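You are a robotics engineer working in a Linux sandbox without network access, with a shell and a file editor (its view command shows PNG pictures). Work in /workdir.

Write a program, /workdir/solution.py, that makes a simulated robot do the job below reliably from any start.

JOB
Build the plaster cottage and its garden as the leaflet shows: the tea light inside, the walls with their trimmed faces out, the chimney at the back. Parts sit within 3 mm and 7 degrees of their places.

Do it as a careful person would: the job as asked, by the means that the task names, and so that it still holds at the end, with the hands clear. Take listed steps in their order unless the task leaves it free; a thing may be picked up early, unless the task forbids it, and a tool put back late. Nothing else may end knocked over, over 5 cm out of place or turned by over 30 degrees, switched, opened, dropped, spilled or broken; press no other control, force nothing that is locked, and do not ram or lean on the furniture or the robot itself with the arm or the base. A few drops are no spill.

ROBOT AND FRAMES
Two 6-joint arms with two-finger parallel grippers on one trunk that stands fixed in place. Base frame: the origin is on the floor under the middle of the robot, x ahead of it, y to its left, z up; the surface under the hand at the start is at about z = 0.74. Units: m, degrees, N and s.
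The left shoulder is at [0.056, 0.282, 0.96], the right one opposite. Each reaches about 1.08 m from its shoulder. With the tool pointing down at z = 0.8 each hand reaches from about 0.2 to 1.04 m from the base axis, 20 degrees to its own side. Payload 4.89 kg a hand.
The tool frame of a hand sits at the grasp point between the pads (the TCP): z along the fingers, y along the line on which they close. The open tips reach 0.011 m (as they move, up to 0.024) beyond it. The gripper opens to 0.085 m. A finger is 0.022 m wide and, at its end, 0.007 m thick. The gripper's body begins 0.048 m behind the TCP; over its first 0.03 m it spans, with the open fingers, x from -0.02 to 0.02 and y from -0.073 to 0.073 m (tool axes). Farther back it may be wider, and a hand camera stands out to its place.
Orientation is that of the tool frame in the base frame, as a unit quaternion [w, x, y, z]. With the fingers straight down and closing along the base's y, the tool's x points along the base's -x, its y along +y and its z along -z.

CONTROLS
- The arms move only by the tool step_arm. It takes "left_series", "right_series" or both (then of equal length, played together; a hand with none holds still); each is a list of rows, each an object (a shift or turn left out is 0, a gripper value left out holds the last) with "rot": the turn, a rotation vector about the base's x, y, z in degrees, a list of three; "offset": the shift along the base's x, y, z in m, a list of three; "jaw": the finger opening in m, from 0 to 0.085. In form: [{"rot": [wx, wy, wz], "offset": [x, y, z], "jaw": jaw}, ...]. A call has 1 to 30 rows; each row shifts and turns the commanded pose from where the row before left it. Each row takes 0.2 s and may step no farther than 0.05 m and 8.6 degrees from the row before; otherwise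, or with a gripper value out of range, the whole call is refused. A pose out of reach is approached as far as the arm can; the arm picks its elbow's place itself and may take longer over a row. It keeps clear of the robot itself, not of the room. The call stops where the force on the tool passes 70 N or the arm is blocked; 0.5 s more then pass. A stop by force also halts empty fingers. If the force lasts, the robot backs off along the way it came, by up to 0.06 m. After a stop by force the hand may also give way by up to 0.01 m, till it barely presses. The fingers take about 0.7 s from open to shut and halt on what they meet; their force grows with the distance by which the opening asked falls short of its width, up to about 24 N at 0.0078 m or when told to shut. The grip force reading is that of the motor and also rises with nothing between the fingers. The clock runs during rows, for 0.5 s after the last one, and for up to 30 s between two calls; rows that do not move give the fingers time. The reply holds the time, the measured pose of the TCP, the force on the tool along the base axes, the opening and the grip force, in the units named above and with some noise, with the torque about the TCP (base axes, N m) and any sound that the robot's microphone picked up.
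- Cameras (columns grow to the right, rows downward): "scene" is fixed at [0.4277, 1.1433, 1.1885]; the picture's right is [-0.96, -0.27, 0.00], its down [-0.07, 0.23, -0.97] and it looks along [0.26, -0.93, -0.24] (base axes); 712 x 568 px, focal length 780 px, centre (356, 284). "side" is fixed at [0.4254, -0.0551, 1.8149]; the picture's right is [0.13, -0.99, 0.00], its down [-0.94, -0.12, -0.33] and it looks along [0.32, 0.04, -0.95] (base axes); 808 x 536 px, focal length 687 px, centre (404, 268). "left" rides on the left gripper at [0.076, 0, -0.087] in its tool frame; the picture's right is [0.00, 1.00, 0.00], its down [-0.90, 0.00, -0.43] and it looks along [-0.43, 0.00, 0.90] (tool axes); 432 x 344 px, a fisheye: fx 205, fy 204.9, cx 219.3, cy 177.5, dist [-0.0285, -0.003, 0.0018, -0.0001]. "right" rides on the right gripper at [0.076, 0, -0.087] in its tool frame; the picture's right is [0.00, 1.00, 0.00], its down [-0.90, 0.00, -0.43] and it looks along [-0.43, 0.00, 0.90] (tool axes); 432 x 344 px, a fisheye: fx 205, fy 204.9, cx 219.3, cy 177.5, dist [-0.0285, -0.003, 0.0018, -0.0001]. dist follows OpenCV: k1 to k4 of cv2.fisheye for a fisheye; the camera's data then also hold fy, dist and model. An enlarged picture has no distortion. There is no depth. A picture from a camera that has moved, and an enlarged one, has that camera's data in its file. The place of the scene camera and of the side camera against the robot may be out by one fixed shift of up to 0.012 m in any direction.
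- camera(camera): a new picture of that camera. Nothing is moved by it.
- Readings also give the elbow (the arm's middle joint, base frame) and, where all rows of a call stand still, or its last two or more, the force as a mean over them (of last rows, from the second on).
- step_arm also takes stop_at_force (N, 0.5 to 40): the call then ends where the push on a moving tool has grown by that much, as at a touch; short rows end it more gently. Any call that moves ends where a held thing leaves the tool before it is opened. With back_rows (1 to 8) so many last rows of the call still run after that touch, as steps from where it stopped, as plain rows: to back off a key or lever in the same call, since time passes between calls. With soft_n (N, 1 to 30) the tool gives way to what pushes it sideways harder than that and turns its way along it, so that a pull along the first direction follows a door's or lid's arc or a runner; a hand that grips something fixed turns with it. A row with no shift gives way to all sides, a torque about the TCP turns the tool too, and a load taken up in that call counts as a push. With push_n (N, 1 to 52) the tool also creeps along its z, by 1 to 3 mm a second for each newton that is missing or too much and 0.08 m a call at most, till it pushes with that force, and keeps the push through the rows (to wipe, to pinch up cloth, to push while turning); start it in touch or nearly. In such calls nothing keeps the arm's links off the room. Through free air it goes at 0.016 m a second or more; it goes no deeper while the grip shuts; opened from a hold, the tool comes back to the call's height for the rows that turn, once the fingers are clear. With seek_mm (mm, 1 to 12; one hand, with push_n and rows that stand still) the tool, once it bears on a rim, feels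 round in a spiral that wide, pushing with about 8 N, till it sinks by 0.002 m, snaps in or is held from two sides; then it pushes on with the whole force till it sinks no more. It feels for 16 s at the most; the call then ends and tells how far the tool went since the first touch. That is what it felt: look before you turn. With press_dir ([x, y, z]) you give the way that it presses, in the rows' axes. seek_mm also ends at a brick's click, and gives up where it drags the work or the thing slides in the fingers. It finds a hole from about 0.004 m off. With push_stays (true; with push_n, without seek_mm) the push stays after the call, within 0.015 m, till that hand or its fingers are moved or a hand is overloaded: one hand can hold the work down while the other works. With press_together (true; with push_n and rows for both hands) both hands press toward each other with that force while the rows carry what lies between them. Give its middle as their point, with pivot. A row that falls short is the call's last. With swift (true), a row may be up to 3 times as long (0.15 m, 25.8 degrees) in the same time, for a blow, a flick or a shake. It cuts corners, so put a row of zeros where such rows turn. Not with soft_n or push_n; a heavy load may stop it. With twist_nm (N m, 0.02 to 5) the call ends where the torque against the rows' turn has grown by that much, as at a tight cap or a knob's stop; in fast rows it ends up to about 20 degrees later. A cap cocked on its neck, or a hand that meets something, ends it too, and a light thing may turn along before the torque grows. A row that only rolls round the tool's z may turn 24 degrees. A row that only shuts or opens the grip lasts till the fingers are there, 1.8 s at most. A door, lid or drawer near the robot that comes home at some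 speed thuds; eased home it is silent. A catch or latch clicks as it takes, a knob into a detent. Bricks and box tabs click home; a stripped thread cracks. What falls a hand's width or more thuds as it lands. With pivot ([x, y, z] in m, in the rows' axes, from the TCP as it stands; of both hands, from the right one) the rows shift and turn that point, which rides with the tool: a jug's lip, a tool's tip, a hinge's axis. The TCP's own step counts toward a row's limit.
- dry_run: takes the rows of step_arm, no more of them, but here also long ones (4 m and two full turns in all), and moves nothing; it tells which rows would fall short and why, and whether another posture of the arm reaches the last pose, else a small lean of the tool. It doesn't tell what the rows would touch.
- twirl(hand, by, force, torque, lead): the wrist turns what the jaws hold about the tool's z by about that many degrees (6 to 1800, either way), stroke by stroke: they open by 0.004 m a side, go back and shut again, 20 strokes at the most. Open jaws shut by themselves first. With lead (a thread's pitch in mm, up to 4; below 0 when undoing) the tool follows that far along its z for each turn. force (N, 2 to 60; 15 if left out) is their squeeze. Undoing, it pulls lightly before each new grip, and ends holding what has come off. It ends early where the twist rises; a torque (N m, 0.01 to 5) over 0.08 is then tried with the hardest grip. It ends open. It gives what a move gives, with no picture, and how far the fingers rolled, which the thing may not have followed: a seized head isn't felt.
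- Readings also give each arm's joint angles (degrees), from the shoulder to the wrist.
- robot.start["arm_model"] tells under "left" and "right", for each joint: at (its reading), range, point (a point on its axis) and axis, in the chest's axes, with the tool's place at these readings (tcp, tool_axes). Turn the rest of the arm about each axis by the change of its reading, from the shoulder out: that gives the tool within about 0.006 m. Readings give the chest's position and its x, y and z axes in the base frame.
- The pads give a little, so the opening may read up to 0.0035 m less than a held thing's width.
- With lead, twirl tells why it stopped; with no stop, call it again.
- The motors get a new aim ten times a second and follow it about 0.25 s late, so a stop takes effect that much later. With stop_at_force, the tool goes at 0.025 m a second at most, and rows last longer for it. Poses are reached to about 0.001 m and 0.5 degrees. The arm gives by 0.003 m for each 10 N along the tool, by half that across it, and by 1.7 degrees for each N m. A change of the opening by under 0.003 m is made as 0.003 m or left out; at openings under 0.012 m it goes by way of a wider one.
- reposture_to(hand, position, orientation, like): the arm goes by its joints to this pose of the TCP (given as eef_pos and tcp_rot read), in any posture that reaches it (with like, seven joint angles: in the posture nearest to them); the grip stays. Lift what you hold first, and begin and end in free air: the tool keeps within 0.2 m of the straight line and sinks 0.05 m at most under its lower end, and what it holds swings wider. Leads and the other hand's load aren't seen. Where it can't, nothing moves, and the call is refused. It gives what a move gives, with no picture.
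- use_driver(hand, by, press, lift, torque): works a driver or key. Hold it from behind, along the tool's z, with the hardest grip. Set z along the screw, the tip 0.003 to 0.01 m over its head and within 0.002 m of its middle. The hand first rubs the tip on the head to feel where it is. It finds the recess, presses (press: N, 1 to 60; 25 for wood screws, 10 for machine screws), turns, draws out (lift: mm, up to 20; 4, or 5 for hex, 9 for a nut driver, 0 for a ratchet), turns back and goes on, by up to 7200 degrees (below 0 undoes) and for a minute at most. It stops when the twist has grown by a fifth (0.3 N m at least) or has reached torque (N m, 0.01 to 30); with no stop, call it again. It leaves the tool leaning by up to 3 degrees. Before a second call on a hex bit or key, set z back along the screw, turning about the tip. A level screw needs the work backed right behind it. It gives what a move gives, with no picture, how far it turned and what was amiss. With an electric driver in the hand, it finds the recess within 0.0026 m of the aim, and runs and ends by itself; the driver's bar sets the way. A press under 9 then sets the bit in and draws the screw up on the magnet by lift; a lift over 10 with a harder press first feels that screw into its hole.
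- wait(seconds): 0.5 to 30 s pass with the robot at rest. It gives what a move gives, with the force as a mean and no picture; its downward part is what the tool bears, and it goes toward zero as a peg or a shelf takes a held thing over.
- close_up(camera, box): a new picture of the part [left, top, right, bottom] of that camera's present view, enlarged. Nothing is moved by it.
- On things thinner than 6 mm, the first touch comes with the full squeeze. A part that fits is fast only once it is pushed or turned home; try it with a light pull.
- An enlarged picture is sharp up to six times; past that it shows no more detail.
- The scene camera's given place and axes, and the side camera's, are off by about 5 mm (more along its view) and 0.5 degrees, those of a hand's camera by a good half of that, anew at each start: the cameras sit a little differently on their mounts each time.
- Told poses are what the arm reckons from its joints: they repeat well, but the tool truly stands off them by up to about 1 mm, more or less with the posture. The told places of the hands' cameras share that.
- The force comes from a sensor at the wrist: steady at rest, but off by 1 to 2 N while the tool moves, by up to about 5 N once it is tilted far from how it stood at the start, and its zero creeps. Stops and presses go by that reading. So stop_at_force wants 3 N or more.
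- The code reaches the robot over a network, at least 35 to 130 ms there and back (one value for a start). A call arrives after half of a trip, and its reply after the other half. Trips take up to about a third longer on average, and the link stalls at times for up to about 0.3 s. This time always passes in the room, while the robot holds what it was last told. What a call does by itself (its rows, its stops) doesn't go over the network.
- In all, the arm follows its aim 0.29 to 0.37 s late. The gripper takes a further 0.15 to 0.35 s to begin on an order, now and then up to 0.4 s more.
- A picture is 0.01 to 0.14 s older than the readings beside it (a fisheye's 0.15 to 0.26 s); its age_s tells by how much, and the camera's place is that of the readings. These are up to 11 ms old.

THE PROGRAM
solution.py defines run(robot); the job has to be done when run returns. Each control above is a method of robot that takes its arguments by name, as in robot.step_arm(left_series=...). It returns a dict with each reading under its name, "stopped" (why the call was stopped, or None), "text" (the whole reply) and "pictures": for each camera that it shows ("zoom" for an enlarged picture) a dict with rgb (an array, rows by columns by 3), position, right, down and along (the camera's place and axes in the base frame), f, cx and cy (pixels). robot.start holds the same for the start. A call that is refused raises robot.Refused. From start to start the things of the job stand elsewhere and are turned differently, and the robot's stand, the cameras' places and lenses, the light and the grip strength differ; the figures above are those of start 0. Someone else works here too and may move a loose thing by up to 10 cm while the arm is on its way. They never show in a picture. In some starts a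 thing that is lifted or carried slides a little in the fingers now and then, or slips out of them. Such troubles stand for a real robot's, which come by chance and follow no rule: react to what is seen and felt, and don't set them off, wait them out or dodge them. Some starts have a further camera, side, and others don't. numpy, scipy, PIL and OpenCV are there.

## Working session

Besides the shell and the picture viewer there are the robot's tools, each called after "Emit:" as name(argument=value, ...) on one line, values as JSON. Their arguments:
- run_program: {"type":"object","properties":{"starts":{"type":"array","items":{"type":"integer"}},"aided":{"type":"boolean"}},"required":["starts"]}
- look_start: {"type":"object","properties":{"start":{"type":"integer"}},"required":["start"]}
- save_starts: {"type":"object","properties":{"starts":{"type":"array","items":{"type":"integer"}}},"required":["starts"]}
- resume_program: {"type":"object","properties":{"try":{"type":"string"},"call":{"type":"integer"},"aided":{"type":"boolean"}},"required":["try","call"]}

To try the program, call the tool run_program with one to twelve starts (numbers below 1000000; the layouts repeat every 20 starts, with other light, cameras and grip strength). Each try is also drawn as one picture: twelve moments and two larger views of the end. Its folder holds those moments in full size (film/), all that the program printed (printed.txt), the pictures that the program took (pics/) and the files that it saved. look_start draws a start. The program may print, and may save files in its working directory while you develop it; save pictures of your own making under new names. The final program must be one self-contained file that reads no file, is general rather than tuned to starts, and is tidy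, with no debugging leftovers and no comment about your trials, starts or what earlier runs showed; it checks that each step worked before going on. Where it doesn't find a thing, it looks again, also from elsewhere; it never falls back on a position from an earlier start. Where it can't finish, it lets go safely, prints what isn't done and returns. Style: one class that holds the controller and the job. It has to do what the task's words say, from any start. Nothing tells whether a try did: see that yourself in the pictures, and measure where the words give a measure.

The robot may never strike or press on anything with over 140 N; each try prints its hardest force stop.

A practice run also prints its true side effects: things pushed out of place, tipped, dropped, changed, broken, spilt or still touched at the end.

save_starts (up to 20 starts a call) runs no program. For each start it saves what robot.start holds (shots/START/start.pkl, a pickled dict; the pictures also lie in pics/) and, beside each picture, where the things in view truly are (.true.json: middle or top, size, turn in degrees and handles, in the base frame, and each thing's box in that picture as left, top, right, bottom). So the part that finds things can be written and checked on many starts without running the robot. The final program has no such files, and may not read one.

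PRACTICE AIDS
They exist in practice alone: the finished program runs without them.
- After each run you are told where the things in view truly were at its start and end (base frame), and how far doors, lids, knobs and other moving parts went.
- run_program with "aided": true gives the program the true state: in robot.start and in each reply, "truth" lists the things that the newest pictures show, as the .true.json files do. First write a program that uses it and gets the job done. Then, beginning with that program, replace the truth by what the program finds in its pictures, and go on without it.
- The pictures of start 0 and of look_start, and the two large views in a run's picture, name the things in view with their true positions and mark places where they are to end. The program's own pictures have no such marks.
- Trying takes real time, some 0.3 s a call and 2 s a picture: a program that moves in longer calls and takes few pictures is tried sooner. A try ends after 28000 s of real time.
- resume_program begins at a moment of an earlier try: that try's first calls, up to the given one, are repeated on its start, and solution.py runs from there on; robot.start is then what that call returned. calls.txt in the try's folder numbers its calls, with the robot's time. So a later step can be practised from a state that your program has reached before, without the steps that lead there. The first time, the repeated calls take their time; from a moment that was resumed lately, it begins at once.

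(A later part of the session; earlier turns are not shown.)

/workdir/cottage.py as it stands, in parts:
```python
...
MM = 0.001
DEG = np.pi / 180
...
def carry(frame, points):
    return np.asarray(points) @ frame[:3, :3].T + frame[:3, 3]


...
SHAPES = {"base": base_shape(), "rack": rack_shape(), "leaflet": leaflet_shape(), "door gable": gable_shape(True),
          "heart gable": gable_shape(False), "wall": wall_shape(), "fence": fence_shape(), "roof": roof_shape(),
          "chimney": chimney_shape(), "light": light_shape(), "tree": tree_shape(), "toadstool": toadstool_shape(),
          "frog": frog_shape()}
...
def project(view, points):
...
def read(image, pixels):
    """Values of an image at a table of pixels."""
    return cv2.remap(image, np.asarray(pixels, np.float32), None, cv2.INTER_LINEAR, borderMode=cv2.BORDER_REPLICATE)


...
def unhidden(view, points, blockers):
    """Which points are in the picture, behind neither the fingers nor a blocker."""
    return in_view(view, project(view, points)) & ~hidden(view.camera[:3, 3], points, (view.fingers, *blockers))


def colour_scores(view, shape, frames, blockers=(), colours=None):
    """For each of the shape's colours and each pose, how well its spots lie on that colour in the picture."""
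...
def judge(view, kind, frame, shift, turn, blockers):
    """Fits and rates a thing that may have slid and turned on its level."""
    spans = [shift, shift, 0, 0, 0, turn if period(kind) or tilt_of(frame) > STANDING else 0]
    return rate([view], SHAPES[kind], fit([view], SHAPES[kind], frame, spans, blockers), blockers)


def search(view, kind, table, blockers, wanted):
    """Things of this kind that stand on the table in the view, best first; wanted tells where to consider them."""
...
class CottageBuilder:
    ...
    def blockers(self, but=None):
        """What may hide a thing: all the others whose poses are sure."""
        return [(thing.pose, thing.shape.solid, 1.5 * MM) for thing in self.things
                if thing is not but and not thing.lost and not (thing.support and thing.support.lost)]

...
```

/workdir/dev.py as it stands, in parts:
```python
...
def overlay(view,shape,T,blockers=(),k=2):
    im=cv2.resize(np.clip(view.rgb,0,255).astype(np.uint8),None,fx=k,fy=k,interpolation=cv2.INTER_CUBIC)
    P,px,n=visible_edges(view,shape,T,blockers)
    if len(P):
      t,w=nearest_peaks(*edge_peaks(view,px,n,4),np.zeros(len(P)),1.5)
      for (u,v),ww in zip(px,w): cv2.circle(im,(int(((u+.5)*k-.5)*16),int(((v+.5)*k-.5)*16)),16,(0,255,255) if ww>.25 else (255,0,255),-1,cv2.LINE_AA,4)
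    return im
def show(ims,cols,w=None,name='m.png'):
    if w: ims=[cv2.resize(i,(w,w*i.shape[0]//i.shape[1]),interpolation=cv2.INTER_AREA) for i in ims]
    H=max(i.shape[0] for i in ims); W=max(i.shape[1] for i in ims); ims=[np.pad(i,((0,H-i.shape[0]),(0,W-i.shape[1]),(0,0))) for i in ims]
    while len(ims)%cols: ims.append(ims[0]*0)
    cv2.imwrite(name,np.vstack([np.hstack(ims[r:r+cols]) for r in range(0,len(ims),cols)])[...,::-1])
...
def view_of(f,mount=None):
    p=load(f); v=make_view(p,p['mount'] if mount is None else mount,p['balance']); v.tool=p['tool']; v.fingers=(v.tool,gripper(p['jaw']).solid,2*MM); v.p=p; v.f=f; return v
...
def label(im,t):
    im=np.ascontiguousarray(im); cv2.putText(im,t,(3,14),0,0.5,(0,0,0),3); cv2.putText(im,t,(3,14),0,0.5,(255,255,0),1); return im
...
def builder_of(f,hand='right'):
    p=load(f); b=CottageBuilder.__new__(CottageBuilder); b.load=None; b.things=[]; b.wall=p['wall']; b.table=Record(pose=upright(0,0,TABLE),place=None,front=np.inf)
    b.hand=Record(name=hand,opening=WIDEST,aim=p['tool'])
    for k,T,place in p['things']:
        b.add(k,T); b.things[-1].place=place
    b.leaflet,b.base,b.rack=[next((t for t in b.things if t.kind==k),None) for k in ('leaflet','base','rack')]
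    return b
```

```bash
cd /workdir && cat > t30.py <<'E'
from dev import *
ims=[]
for f in ['027_start13/v093','027_start13/v094','027_start102/v083','027_start102/v091']:
    v=view_of(f'runs/{f}.pkl'); b=builder_of(f'runs/{f}.pkl')
    bl=b.blockers(b.base); r=judge(v,'base',b.base.pose,8*MM,3*DEG,bl)
    print(f,r.share,r.merit,dict(zip(SHAPES['base'].marks,colour_scores(v,SHAPES['base'],[r.pose],bl)[:,0].round(2))))
    im=overlay(v,SHAPES['base'],r.pose,bl,1)
    for c,col in (('blue',(0,0,255)),('not green',(255,0,0))):
        P=carry(r.pose,SHAPES['base'].marks[c][:,:3]); P=P[unhidden(v,P,bl)]
        for u in project(v,P): cv2.circle(im,tuple(u.astype(int)),4,col,1)
    ims.append(im)
show(ims,2)
E
python3 t30.py
python3 - <<'E'
import re,glob,collections,numpy as np
S=collections.defaultdict(list)
for f in glob.glob('/workdir/runs/02[07]_start*/log.txt'):
    L=open(f).read().splitlines()
    for i,l in enumerate(L):
        m=re.search(r'v(\d+) confirm (.*?) (FAIL)? merit (\S+) share (\S+) n (\d+)',l)
        if m:
            placed=i+1<len(L) and 'misfit' in L[i+1]
            S[m.group(2)+('*' if placed and m.group(2) not in('base','rack') else '')].append((float(m.group(5)),float(m.group(4)),int(m.group(6)),f.split('/')[3][:12]+':'+m.group(1)))
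for k,v in sorted(S.items()):
    v.sort(); print(k,len(v),v[:4],'minmerit',sorted(x[1] for x in v)[:3])
E
```

```text
027_start13/v093 0.8028399099032199 0.22418805297891864 {'green': np.float64(0.99), 'blue': np.float64(0.05), 'not green': np.float64(0.5)}
027_start13/v094 0.7508721727516969 0.1869626793918393 {'green': np.float64(0.81), 'blue': np.float64(0.05), 'not green': np.float64(0.5)}
027_start102/v083 0.8706809247540822 0.31347422722915713 {'green': np.float64(0.99), 'blue': np.float64(0.05), 'not green': np.float64(0.99)}
027_start102/v091 0.8450718627618412 0.6158571577240545 {'green': np.float64(0.99), 'blue': np.float64(0.6), 'not green': np.float64(0.99)}
base 550 [(0.7, 0.47, 173, '027_start105:89'), (0.72, 0.47, 172, '020_start9:92'), (0.73, 0.48, 126, '027_start104:99'), (0.73, 0.48, 180, '027_start105:94')] minmerit [0.19, 0.22, 0.28]
chimney 12 [(0.7, 0.69, 308, '027_start105:45'), (0.8, 0.79, 299, '020_start0:62'), (0.81, 0.8, 230, '027_start104:60'), (0.84, 0.83, 299, '027_start100:63')] minmerit [0.69, 0.79, 0.8]
chimney* 22 [(0.83, 0.82, 260, '027_start105:50'), (0.83, 0.82, 260, '027_start105:83'), (0.85, 0.84, 259, '027_start100:68'), (0.85, 0.84, 264, '020_start0:99')] minmerit [0.82, 0.82, 0.84]
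door gable 13 [(0.91, 0.71, 440, '020_start11:27'), (0.91, 0.79, 440, '027_start105:25'), (0.92, 0.84, 397, '020_start9:30'), (0.92, 0.91, 347, '027_start12:39')] minmerit [0.71, 0.76, 0.79]
door gable* 13 [(0.85, 0.42, 269, '020_start9:34'), (0.9, 0.45, 269, '027_start13:41'), (0.92, 0.46, 269, '020_start13:41'), (0.92, 0.91, 397, '020_start11:31')] minmerit [0.42, 0.45, 0.46]
fence 31 [(0.26, 0.13, 431, '020_start13:92'), (0.27, 0.16, 426, '020_start13:93'), (0.4, 0.33, 261, '020_start13:104'), (0.42, 0.32, 281, '020_start13:109')] minmerit [0.13, 0.16, 0.32]
fence* 43 [(0.35, 0.32, 440, '027_start102:83'), (0.36, 0.33, 442, '027_start102:91'), (0.63, 0.5, 451, '027_start13:87'), (0.66, 0.61, 454, '027_start13:92')] minmerit [0.32, 0.33, 0.5]
frog 16 [(0.27, 0.22, 59, '027_start105:65'), (0.72, 0.71, 117, '020_start10:67'), (0.74, 0.73, 105, '027_start102:64'), (0.8, 0.79, 114, '027_start101:63')] minmerit [0.22, 0.71, 0.73]
frog* 25 [(0.39, 0.33, 56, '027_start105:66'), (0.93, 0.89, 55, '027_start101:67'), (0.93, 0.9, 55, '027_start101:87'), (0.93, 0.92, 60, '027_start105:86')] minmerit [0.33, 0.89, 0.9]
heart gable 16 [(0.87, 0.44, 220, '020_start0:37'), (0.9, 0.37, 371, '020_start9:25'), (0.9, 0.82, 440, '027_start12:30'), (0.92, 0.73, 440, '027_start105:20')] minmerit [0.31, 0.37, 0.44]
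heart gable* 13 [(0.82, 0.41, 269, '027_start105:24'), (0.86, 0.43, 230, '020_start11:26'), (0.88, 0.44, 237, '027_start102:26'), (0.88, 0.44, 269, '027_start104:30')] minmerit [0.41, 0.43, 0.44]
light 17 [(0.81, 0.68, 152, '027_start105:15'), (0.83, 0.68, 182, '027_start104:20'), (0.83, 0.69, 182, '027_start100:29'), (0.84, 0.69, 156, '027_start100:28')] minmerit [0.68, 0.68, 0.68]
light* 14 [(0.8, 0.68, 144, '020_start9:24'), (0.81, 0.67, 144, '020_start12:29'), (0.84, 0.65, 144, '020_start0:32'), (0.84, 0.66, 144, '020_start11:21')] minmerit [0.65, 0.66, 0.67]
rack 89 [(0.71, 0.71, 159, '020_start0:36'), (0.73, 0.72, 326, '020_start10:37'), (0.74, 0.71, 231, '027_start104:26'), (0.78, 0.71, 229, '027_start4:26')] minmerit [0.71, 0.71, 0.71]
roof 78 [(0.52, 0.32, 188, '027_start102:52'), (0.55, 0.35, 200, '027_start104:64'), (0.58, 0.36, 416, '027_start100:100'), (0.6, 0.37, 204, '027_start4:61')] minmerit [0.32, 0.35, 0.36]
roof* 22 [(0.69, 0.42, 485, '027_start104:96'), (0.7, 0.43, 536, '027_start105:82'), (0.76, 0.73, 561, '020_start0:61'), (0.78, 0.75, 587, '027_start105:44')] minmerit [0.42, 0.43, 0.48]
toadstool 12 [(0.71, 0.64, 74, '020_start9:71'), (0.78, 0.67, 74, '027_start4:78'), (0.84, 0.74, 74, '020_start13:78'), (0.88, 0.78, 74, '027_start13:78')] minmerit [0.64, 0.67, 0.74]
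toadstool* 22 [(0.96, 0.79, 82, '027_start100:88'), (0.98, 0.77, 82, '027_start104:85'), (0.98, 0.78, 82, '027_start104:101'), (0.98, 0.8, 82, '027_start100:104')] minmerit [0.76, 0.77, 0.78]
tree 24 [(0.86, 0.86, 132, '027_start102:59'), (0.91, 0.9, 114, '020_start9:56'), (0.92, 0.9, 116, '027_start102:54'), (0.93, 0.92, 132, '020_start11:58')] minmerit [0.86, 0.9, 0.9]
tree* 44 [(0.88, 0.83, 111, '027_start105:84'), (0.88, 0.85, 111, '027_start105:55'), (0.88, 0.87, 88, '020_start13:67'), (0.88, 0.88, 88, '020_start11:86')] minmerit [0.77, 0.78, 0.79]
wall 30 [(0.85, 0.83, 195, '020_start0:52'), (0.85, 0.85, 197, '027_start100:53'), (0.86, 0.86, 197, '027_start12:44'), (0.87, 0.86, 197, '020_start13:42')] minmerit [0.47, 0.47, 0.47]
wall* 26 [(0.78, 0.78, 177, '027_start105:34'), (0.86, 0.43, 187, '020_start10:45'), (0.87, 0.87, 177, '027_start4:42'), (0.92, 0.46, 173, '027_start101:41')] minmerit [0.43, 0.46, 0.47]
```

View /workdir/m.png

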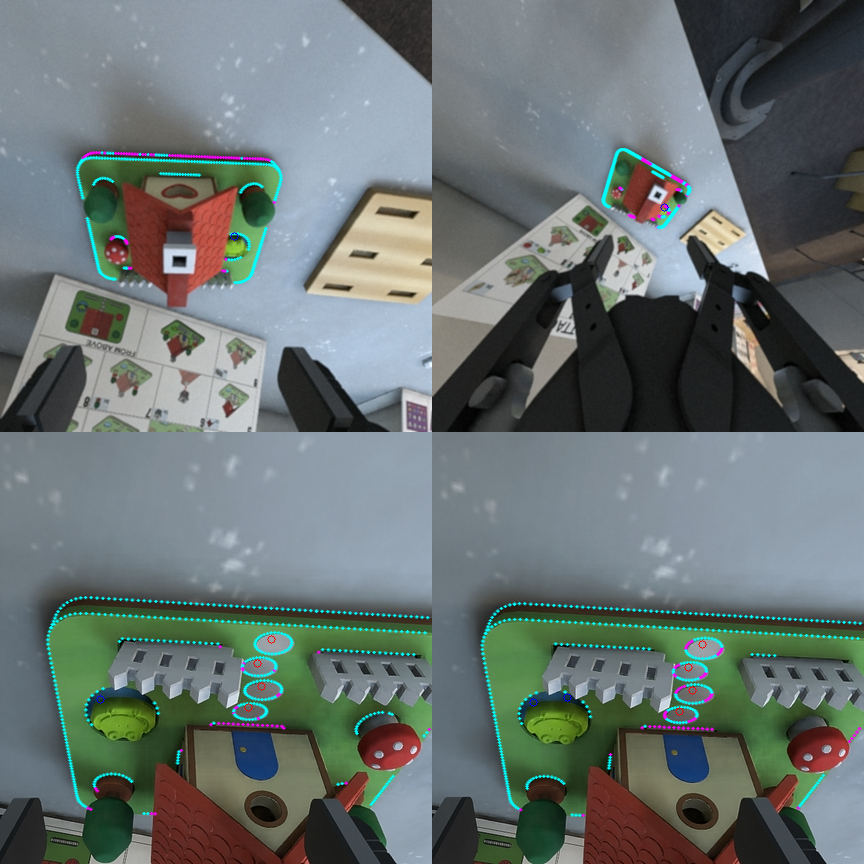

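```bash
cd /workdir && grep -n -A22 "PLAN frog" runs/027_start105/log.txt | cut -c1-170 | head -40; cat > t30.py <<'E'
from dev import *
ims=[]
for f,k in [('027_start105/v065','frog'),('027_start105/v066','frog'),('027_start105/v086','frog'),('027_start102/v052','roof'),('027_start104/v064','roof'),('027_start100/v100','roof')]:
    v=view_of(f'runs/{f}.pkl'); b=builder_of(f'runs/{f}.pkl'); t=next(t for t in b.things if t.kind==k)
    bl=b.blockers(t); r=judge(v,k,t.pose,2.5*MM,4*DEG,bl)
    print(f,r.share,r.merit,dict(zip(t.shape.marks,colour_scores(v,t.shape,[r.pose],bl)[:,0].round(2))))
    ims.append(label(overlay(v,t.shape,r.pose,bl,1),f))
show(ims,3)
E
python3 t30.py
```

```text
159:417s c242 r == PLAN frog right  cost 5.3 [ 0.   2.8 27.4 -0.  -0.  -0. ] w 28 at [ 649.5 -455.4  740.     0.     0.    70.7] cpu 0
160-420s c244 r v61 confirm frog  merit 0.80 share 0.84 n 110 d [-1.7  1.6 -1.5] err [-0.7  0.1  0.1] yaw 1.2 tilt 0
161-423s c246 r v62 hover frog share 0.77 merit 0.74 n 110 [ 0.3 -0.6  0.4] err [-0.7  0.1  0.1] yaw 1.2 tilt 0
162-424s c247 r   feel True  [ 0.1  0.2 -0.9  0.1  0.   0. ] [-0.8 -0.3  0.5]
163-428s c250 r   squeeze 27.4>28.0/3 24.0>28.0/17
164-428s c250 r   gripped frog [-0.1  0.6 -0.2] gap 28.0 16.8
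165-436s c253 r v63   in hand frog centre [-0.  -7.9] foot -0.0 turn -0.0 true [-3.   0.2 -0.6] tilt 1
166-436s c253 r v63 confirm base  merit 0.72 share 0.74 n 201 d [-0.4  0.5  0.4] err [-0.   0.3  0. ] yaw 0.3 tilt 0
167-438s c255 r v64   in hand frog centre [ 0.  -7.8] foot 0.0 turn 0.0 true [-3.   0.3 -0.7] tilt 1
168-438s c255 r v64 confirm base  merit 0.45 share 0.77 n 119 d [ 0.6 -1.2 -0.2] err [ 0.6 -0.9  0. ] yaw 0.1 tilt 0
169-442s c258 r   line 3 [ 0.1  0.  -0.3] [-0.1  0.2  0.1] spare 115
170-446s c259 r   feel False load [ 0.3  0.3  2.5 -0.2  0.1  0.1] [-0.3 -0.4  0.6]
171-452s c263 r v65 confirm base  merit 0.84 share 0.85 n 168 d [-0.5  0.3 -0.2] err [ 0.1 -0.6  0. ] yaw -0.2 tilt 0
172-452s c263 r v65 confirm frog FAIL merit 0.22 share 0.27 n 59 d [0.8 1.5 0.6] err [-1.   5.5 -1.9] yaw 1.4 tilt 7
173-453s c265 r v66 confirm base  merit 0.82 share 0.83 n 210 d [ 0.  -0.1 -0.1] err [ 0.1 -0.7  0. ] yaw -0.3 tilt 0
174-453s c265 r v66 confirm frog  merit 0.33 share 0.39 n 56 d [ 1.5 -0.5 -1.6] err [-0.4  3.4 -1.9] yaw -0.9 tilt 7
175-453s c265 r misfit 0.52 frog [ 0.3  1.5  0.   0.   0.  -1.6]
176-453s c265 r == PLAN toadstool right  cost 0.7 [ -0.    0.   40.6   0.    0.  165. ] w 32 at [ 677.7 -366.9  740.     0.     0.     0. ] cpu 0
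177-456s c267 r v67 confirm toadstool  merit 0.92 share 1.00 n 72 d [-1.5  1.   0. ] err [0.1 0.1 0. ] yaw -0.0 tilt 0
178-458s c269 r v68 hover toadstool share 0.83 merit 0.75 n 94 [ 0.4 -0.2  0. ] err [0.1 0.1 0. ] yaw -0.0 tilt 0
179-460s c270 r   feel True  [-0.  -0.8 -0.4 -0.2  0.  -0. ] [-0.7 -0.3  0.4]
180-464s c273 r   squeeze 31.4>32.1/0 28.0>31.6/18
181-464s c273 r   gripped toadstool [ 0.1 -0.4 -0.1] gap 31.6 18.0
--
243:556s c335 r == PLAN frog right  cost 8.5 [ 0.   2.8 27.4 -0.  -0.  -0. ] w 28 at [ 849.9 -269.7  752.     0.     0.   -92.6] cpu 0
244-558s c337 r v87 confirm base  merit 0.60 share 0.90 n 103 d [ 0.  -0.3  0. ] err [ 0.  -0.7  0. ] yaw -0.0 tilt 0
245-558s c337 r v87 confirm frog  merit 0.89 share 0.91 n 61 d [ 0.  -0.   0.4] err [-0.3 -0.1 -1.9] yaw 2.8 tilt 7
246-561s c339 r v88 hover frog share 0.67 merit 0.67 n 59 [-0.9  1.  -0.3] err [-0.3 -0.1 -1.9] yaw 2.8 tilt 7
247-564s c340 r   feel True  [ 0.8 -0.6  0.8  0.1  0.1 -0.2] [-0.5  0.   0.1]
248-568s c343 r   squeeze 27.4>28.0/1 24.0>28.0/16
249-568s c343 r   gripped frog [ 0.2 -0.6  1.8] gap 28.0 15.9
250-572s c346 r v89   in hand frog centre [0. 3.] foot 0.0 turn 0.0 true [ 0.4 -0.3  2.4] tilt 8
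251-572s c346 r v89 confirm base  merit 0.47 share 0.70 n 173 d [-0.1  0.7  0.2] err [-0.1  0.   0. ] yaw 0.2 tilt 0
252-574s c348 r v90   in hand frog centre [0.  3.2] foot 0.0 turn 0.0 true [ 0.5 -0.2  1.9] tilt 8
253-574s c348 r v90 confirm base  merit 0.53 share 0.80 n 107 d [-0.  -1.  -0.1] err [-0.1 -1.   0. ] yaw 0.2 tilt 0
254-575s c349 r   line 1 [ 0.1 -0.1  0. ] [0.1 0.1 0.1] spare 118
255-578s c350 r   feel False load [ 0.4 -0.2  9.1  0.1  0.1 -0. ] [-1.  -0.5  0.3]
256-584s c354 r v91 confirm base  merit 0.86 share 0.89 n 132 d [ 0.2  0.5 -0.1] err [ 0.1 -0.5  0. ] yaw 0.0 tilt 0
257-584s c354 r v91 confirm frog  merit 0.96 share 0.98 n 60 d [ 0.7 -1.7 -1.9] err [-0.8  0.2  0.1] yaw 2.1 tilt 0
258-584s c354 r misfit 0.63 frog [ 1.7  0.9  0.   0.   0.  -1.9]
027_start105/v065 0.30814573331889017 0.26309169546830646 {'lime': np.float64(0.85)}
027_start105/v066 0.30382190523507574 0.24394355604278656 {'lime': np.float64(0.8)}
027_start105/v086 0.9332938574557086 0.9184928955822939 {'lime': np.float64(0.98)}
027_start102/v052 0.5181016245468703 0.323499909005875 {'red': np.float64(1.0), 'grey': np.float64(0.5)}
027_start104/v064 0.5151478357797433 0.320823469098423 {'red': np.float64(0.99), 'grey': np.float64(0.5)}
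027_start100/v100 0.6425986772407721 0.39569623873656623 {'red': np.float64(0.96), 'grey': np.float64(0.5)}
```

View /workdir/m.png

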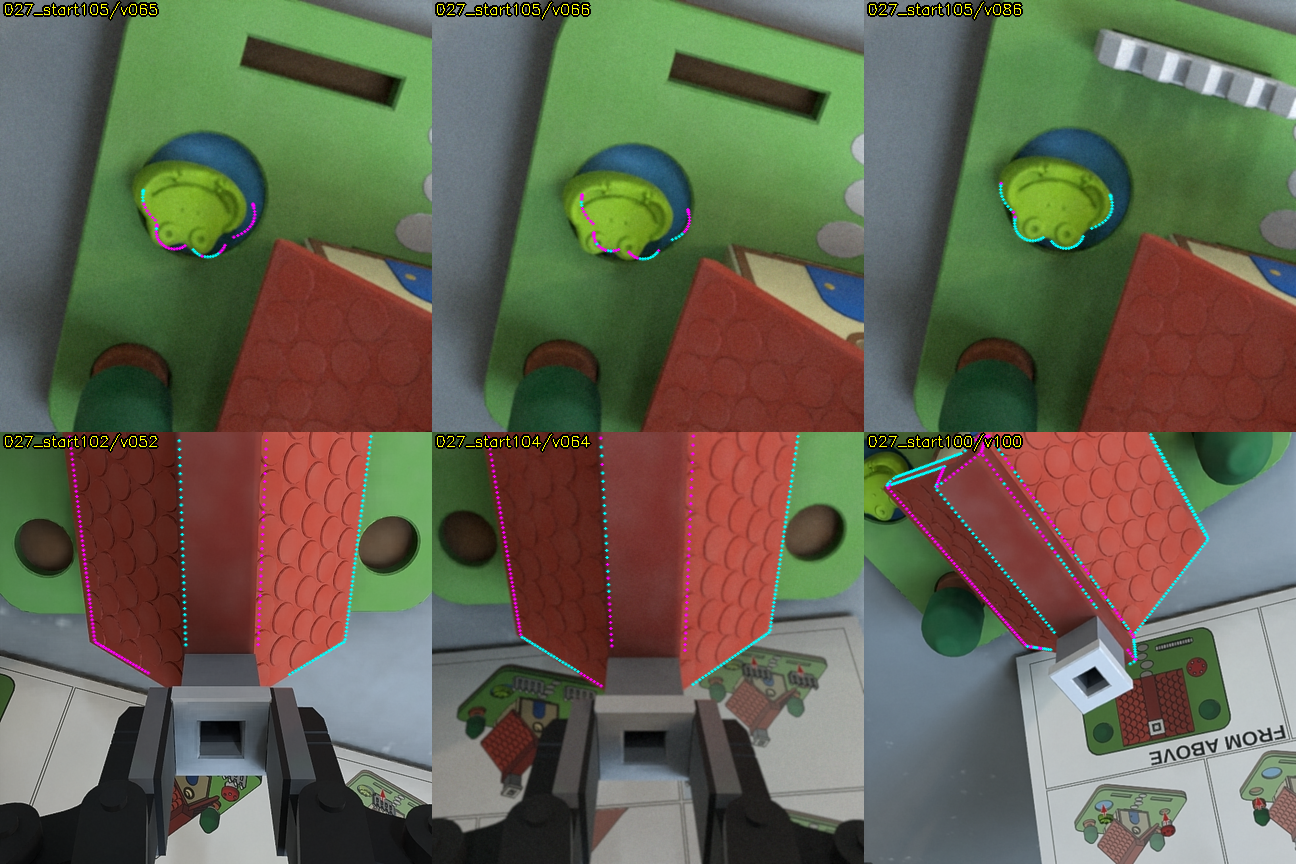

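```bash
cd /workdir && python3 - <<'E'
import re,glob,numpy as np
n=0
for f in sorted(glob.glob('runs/0[12]?_start*/log.txt')):
    g=None;done=False;tot=0
    for l in open(f):
        m=re.search(r'gripped (.*?) \[(.*?)\]',l)
        if m: g=np.array(m.group(2).split(),float); done=False; n+=1
        m=re.search(r'in hand (.*?) centre \[(.*?)\] foot (\S+) turn (\S+) true \[(.*?)\] tilt (\d+)',l)
        if m and g is not None and not done:
            d=np.array(m.group(5).split(),float)-g
            if np.abs(d).max()>1.7 or int(m.group(6))>2: print(f[5:17],m.group(1),'true',d.round(1),'tilt',m.group(6),'est',m.group(2),'foot',m.group(3),'turn',m.group(4)); done=True
print(n)
E
grep -h "left the tool\|slipped" runs/0[12]?_start*/log.txt | wc -l
```

```text
018_start1/l door gable true [-2.5 -1.3 -1. ] tilt 0 est -1.5  1.4 foot -1.8 turn 0.4
018_start1/l wall true [ 1.6  2.3 -0.1] tilt 0 est 1.5 1.7 foot 1.4 turn 0.2
018_start1/l roof true [ 0.5  1.6 -5.4] tilt 0 est  1.4 -3.6 foot 1.2 turn 0.3
018_start1/l tree true [ 1.8 -0.5 -0.2] tilt 0 est 0. 0. foot 0.0 turn -0.0
018_start1/l tree true [-0.2 -1.8 -0.3] tilt 1 est 0. 0. foot 0.0 turn -0.0
018_start1/l frog true [ 1.9  0.  -0.7] tilt 2 est -0. -0. foot -0.0 turn 0.0
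018_start2/l wall true [ 1.  -0.3 -0.6] tilt 4 est -0.9  1.5 foot -0.9 turn 0.1
018_start2/l tree true [-0.1 -0.9 -2.3] tilt 0 est -0. -0. foot -0.0 turn -0.0
018_start4/l wall true [ 0.3  0.1 -2.4] tilt 3 est -1.   0.9 foot 0.2 turn -2.5
018_start5/l wall true [ 1.2  0.3 -2.6] tilt 3 est -1.3  0.4 foot -0.2 turn -2.3
018_start6/l wall true [-0.3  0.1 -2.8] tilt 2 est -0.1 -1.7 foot -1.0 turn 1.9
018_start6/l roof true [ 0.3 -0.2 -0.6] tilt 4 est -1.3  2.3 foot 0.8 turn -3.0
018_start7/l heart gable true [-1.7  1.7  0.3] tilt 0 est -0.2 -0.8 foot -0.3 turn 0.0
018_start7/l wall true [2.2 0.2 0.4] tilt 0 est -1.8  2.  foot -1.3 turn -0.9
018_start7/l roof true [1.7 0.1 0.5] tilt 1 est -0.1 -1.4 foot 0.0 turn -0.2
018_start8/l wall true [0.5 0.4 0.3] tilt 3 est 6.8 7.3 foot 6.4 turn 0.8
020_start10/ tree true [-0.7  0.2 -2.4] tilt 0 est  0.  -1.4 foot 0.0 turn -0.0
020_start10/ toadstool true [ 0.8 -0.4  1. ] tilt 5 est 0.  1.6 foot 0.0 turn -0.0
020_start11/ chimney true [ 0.1 -0.2 -1.9] tilt 0 est -0.  -2.7 foot -0.0 turn -0.0
020_start13/ door gable true [-0.2  2.2  0.1] tilt 0 est -0.2 -2.  foot -0.4 turn 0.2
020_start13/ wall true [ 0.8 -0.1 -2.4] tilt 2 est -1.2  1.  foot -1.9 turn 1.3
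020_start13/ wall true [ 0.9  0.2 -4.8] tilt 2 est -0.4 -2.2 foot -1.1 turn 1.5
020_start13/ toadstool true [0.2 0.3 1. ] tilt 3 est 0.  0.5 foot 0.0 turn 0.0
020_start9/l heart gable true [-0.5 -1.  -3.3] tilt 1 est  2.2 -1.3 foot 1.3 turn 1.1
020_start9/l door gable true [-1.8  1.1  0.3] tilt 0 est 0.6 1.1 foot -0.1 turn 0.8
020_start9/l wall true [-0.1 -1.7 -4.8] tilt 4 est  1.1 -2.1 foot -0.9 turn 4.1
020_start9/l roof true [ 0.1  0.6 -7.3] tilt 0 est  0.  -5.3 foot 0.0 turn 0.0
027_start100 heart gable true [-2.7 -0.  -0.4] tilt 0 est -0.9  0.7 foot -1.0 turn 0.1
027_start102 door gable true [ 1.9 -0.6  0.1] tilt 8 est  3.6 -6.  foot 9.4 turn -6.8
027_start104 heart gable true [-0.5  0.1 -3. ] tilt 4 est -1.3 -0.7 foot -1.2 turn -0.0
027_start104 roof true [-0.3 -0.1 -6.7] tilt 0 est -0.  -7.6 foot -0.0 turn 0.0
027_start105 light true [ 1.   0.3 -2.9] tilt 0 est -0.  -1.9 foot -0.0 turn 0.0
027_start105 roof true [ 0.4 -0.4 -5.7] tilt 0 est -0.  -4.1 foot -0.0 turn -0.0
027_start105 frog true [-2.9 -0.4 -0.4] tilt 1 est -0.  -7.9 foot -0.0 turn -0.0
027_start105 frog true [0.2 0.3 0.6] tilt 8 est 0. 3. foot 0.0 turn 0.0
027_start12/ wall true [ 0.8 -0.2 -3.2] tilt 2 est  1.  -0.2 foot 1.9 turn -1.8
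027_start13/ wall true [ 0.   0.2 -3.5] tilt 3 est -1.6  3.  foot -2.7 turn 2.2
027_start4/l heart gable true [ -0.3   0.3 -14.9] tilt 0 est  -1.  -11.3 foot -0.6 turn -0.5
027_start4/l door gable true [  1.9   0.5 -17. ] tilt 7 est -0.9 -9.9 foot -1.1 turn 0.2
027_start4/l wall true [-0.8 -0.5  0. ] tilt 4 est -0.9  3.3 foot -1.3 turn 0.9
265
15
```

```bash
cd /workdir && cat t28.py; grep -n -A16 "PLAN front gable" runs/027_start4/log.txt | cut -c1-150 | tail -22;  grep -n -A20 "PLAN front gable" runs/027_start102/log.txt | cut -c1-150 | tail -16
```

```text
# relative error (part against base) at the hover, by estimator
import sys,re
from dev import *
import cottage
data=[]
for d in sorted(glob.glob('runs/02[07]_start*')):
    L=open(d+'/log.txt').read().splitlines()
    for i,l in enumerate(L):
        m=re.search(r' v(\d+) confirm base .*err \[(.*?)\] yaw (\S+)',l)
        if not m or i+1>=len(L) or ' line ' not in L[i+1]: continue
        f=f'{d}/v{int(m.group(1)):03d}.pkl'; v=view_of(f); kind,held=v.p['held']; sh=SHAPES[kind]
        c=carry(v.tool@held,sh.middle); ts=[t for t in v.p['truth'] if NAMES.get(t['name'])==kind]
        if not ts: continue
        t=min(ts,key=lambda t:length(c-t['centre'])); e=(np.array(t['centre'])-c)*1000
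        tb=[t for t in v.p['truth'] if t['name']=='garden base'][0]
        eb=np.array(m.group(2).split(),float)+np.cross(UP,(c-tb['centre'])*1000)*float(m.group(3))*DEG*0
        data.append((f,v,kind,held,e,eb,t['tilt']))
def est(v,kind,shown):
    w={'fence':.008}.get(kind,.010)
    pads=v.tool@pose((0,0,tip_reach(w)-8*MM)); pads[:3,0],pads[:3,2]=np.cross(way_up(pads),pads[:3,1]),-way_up(pads)
    f=fit_edge_on(v,SHAPES[kind],v.tool@shown,pads)
    return (invert(v.tool)@f.pose if f.share>.5 else shown),f.share
P=('wall','fence','door gable','heart gable')
for grp,sel in (('panels',[d for d in data if d[2] in P]),('others',[d for d in data if d[2] not in P and d[2]!='chimney'])):
    A=np.array([[(d[4]+d[5])@unit(np.cross(d[1].tool[:3,1],UP)),(d[4]+d[5])@d[1].tool[:3,1]] for d in sel])
    print(grp,len(A),'no correction: mean',A.mean(0),'sd',A.std(0))
sel=[d for d in data if d[2] in P]
for us in ():
    cottage.USUAL_SLIDE=np.array(us)*[MM,MM,DEG]; R=[]
    for f,v,kind,held,e,eb,tilt in sel:
        sh=SHAPES[kind]; ax=unit(np.cross(v.tool[:3,1],UP)); now,share=est(v,kind,held); Pp=v.tool@held; Q=v.tool@now; dc=(carry(Q,sh.middle)-carry(Pp,sh.middle))*1000
        R.append(((e+eb-dc)@ax,dc[2]-e[2],turn_between(Pp,Q)@v.tool[:3,1]/DEG,tilt,share,(Q-Pp)[:3,3]@ax*1000))
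    R=np.array(R); print(us,'lat mean %.2f sd %.2f max %.1f | z mean %.2f sd %.2f max %.1f | turn sd %.2f foot sd %.2f low share %d'%(R[:,0].mean(),R[:,0].std(),np.abs(R[:,0]).max(),R[:,1].mean(),R[:,1].std(),np.abs(R[:,1]).max(),R[:,2].std(),R[:,5].std(),(R[:,4]<=.5).sum()))
    print('   ',[(round(r[2],1),int(r[3])) for r in R.tolist() if abs(r[2])>1 or r[3]>1])
cottage.USUAL_SLIDE=np.array([.1,2.6,1.2])*[MM,MM,DEG]; ims=[]
for f,v,kind,held,e,eb,tilt in sel:
    now,share=est(v,kind,held); Pp=v.tool@held; Q=v.tool@now; turn=turn_between(Pp,Q)@v.tool[:3,1]/DEG; sh=SHAPES[kind]
    if abs(turn)>1.2 or tilt>1:
        mid=(np.abs(sh.directions[:,1])>.9)&(np.abs(sh.points[:,1])<.1*MM); im=rgb8(v).copy(); im=cv2.resize(im,None,fx=1.5,fy=1.5,interpolation=cv2.INTER_CUBIC)
        for T,col,s in ((Pp,(0,255,255),-1),(Q,(255,0,255),1)):
            for u,w in visible_edges(v,sh,T,(),mid)[1]*1.5: cv2.line(im,(int(u+s*10),int(w)),(int(u+s*40),int(w)),col,1)
        u=int(visible_edges(v,sh,Pp,(),mid)[1][:,0].mean()*1.5); im=np.pad(im,((0,0),(60,60),(0,0)))[:,u:u+120]
        im=label(im,f'{turn:.1f} t{tilt} z{e[2]:.0f}'); cv2.putText(im,f[6:8]+'/'+f.split('start')[1][:-4],(2,640),0,.4,(255,255,0)); ims.append(im[40:]); ims[-1][:20]=im[:20]
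show(ims,len(ims))
50:127s c84 r == PLAN front gable left  cost 3.4 [-23.4   0.   69.9  -0.   15.8 180. ] w 10 at [ 881.1  206.4  748.     0.     0.  -105.7] cpu 0
51-134s c87 l v31 confirm rack  merit 0.89 share 0.90 n 149 d [-1.   1.2  0.3] err [0.2 1.  0. ] yaw -0.3 tilt 0
52-134s c87 l v31 confirm door gable  merit 0.76 share 0.93 n 347 d [-0.7 -1.  -0.2] err [ 0.2 -0.   0.1] yaw -0.6 tilt 0
53-138s c89 l v32 hover door gable share 0.94 merit 0.47 n 154 [-1.  -0.6  0. ] err [ 0.2 -0.   0.1] yaw -0.6 tilt 0
54-142s c90 l   feel True  [-0.   0.7 -1.1  0.1  0.  -0.2] [0.6 0.3 0.6]
55-146s c93 l   squeeze 9.4>10.0/1 6.0>10.0/18
56-146s c93 l   gripped door gable [1.3 0.4 1.5] gap 10.0 18.2
57-148s c94 l   TRUE-SLIDE door gable [  1.5   0.6 -17.9] tilt 7 gap 10.0 z 0.802 rows 3
58-151s c96 l v33   in hand door gable centre [-0.9 -9.9] foot -1.1 turn 0.2 true [  3.2   0.9 -15.5] tilt 7
59-151s c96 l v33 confirm base  merit 0.65 share 0.98 n 675 d [ 0.1  1.6 -0.1] err [1.1 1.  0. ] yaw 0.2 tilt 0
60-153s c98 l v34   in hand door gable centre [ -2.8 -11.6] foot -4.2 turn 1.6 true [  2.6   0.7 -18.2] tilt 12
61-153s c98 l v34 confirm base  merit 0.65 share 0.98 n 472 d [-1.2 -0.8 -0.1] err [-0.1  0.2  0. ] yaw 0.1 tilt 0
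62-159s c103 l   TRUE-SLIDE door gable [ 0.4 -0.7 -2.1] tilt 10 gap 10.0 z 0.810 rows 2
63-159s c103 l   line 5 [ 0.4  0.7 -0.3] [-0.1  0.2  0. ] spare 20
64-161s c104 l   feel False load [ 0.2  0.6 19.4  0.   0.1  0. ] [0.7 0.6 1.4]
65-163s c105 l   SEEK [ 0.6  1.7 -5.7] it sank and bears again, or is held from two sides; the comm
66-169s c109 l v35 confirm base  merit 0.89 share 0.90 n 681 d [0.1 0.5 0. ] err [0.  0.7 0. ] yaw 0.1 tilt 0
50-150s c90 r   squeeze 9.4>10.0/3 6.0>10.0/22
51-150s c90 r   gripped door gable [-0.8  0.2  0.9] gap 10.0 21.8
52-155s c93 r v29   in hand door gable centre [-0.4  2.6] foot -0.5 turn 0.1 true [-0.6  0.3  0.3] tilt 0
53-155s c93 r v29 confirm base  merit 0.99 share 0.99 n 511 d [0.3 0.7 0.1] err [-0.5  1.2  0. ] yaw 0.0 tilt 0
54-157s c95 r v30   in hand door gable centre [-0.4  2.7] foot -0.3 turn -0.2 true [0.2 0.2 0.4] tilt 0
55-157s c95 r v30 confirm base  merit 0.87 share 0.88 n 424 d [-1.   0.5 -0.1] err [-1.5  1.6  0. ] yaw -0.1 tilt 0
56-158s c96 r   line 1 [-0.2  0.   0. ] [-0.2 -0.2 -0.3] spare 194
57-160s c97 r   feel False load [ 0.1  0.1 16.6 -0.1  0.  -0.2] [ 1.3 -0.4  0.5]
58-178s c98 r   SEEK [ 2.7 -0.4 -3.7] 
59-184s c105 r v31   in hand door gable centre [ 3.6 -6. ] foot 9.4 turn -6.8 true [ 1.1 -0.4  1. ] tilt 8
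60-184s c105 r v31 confirm base  merit 0.88 share 0.89 n 406 d [-0.   3.8 -0.2] err [-0.5  1.4  0. ] yaw -0.4 tilt 0
61-188s c108 r   line 3 [0.3 0.3 0.2] [-0.1 -0.2  0.1] spare 187
62-192s c109 r   feel False load [ 0.   0.2  6.  -0.2 -0.2  0.1] [0.8 0.5 1.6]
63-198s c113 r v32 confirm base  merit 0.95 share 0.96 n 654 d [ 0.8 -1.1  0.1] err [0.3 0.3 0. ] yaw -0.2 tilt 0
64-198s c113 r v32 confirm door gable  merit 0.90 share 0.97 n 408 d [ 2.   0.5 -0.2] err [ 1.1  1.  -0.9] yaw -0.5 tilt 0
65-198s c113 r misfit 0.68 front gable [-0.   2.   0.   0.   0.  -0.2]
```

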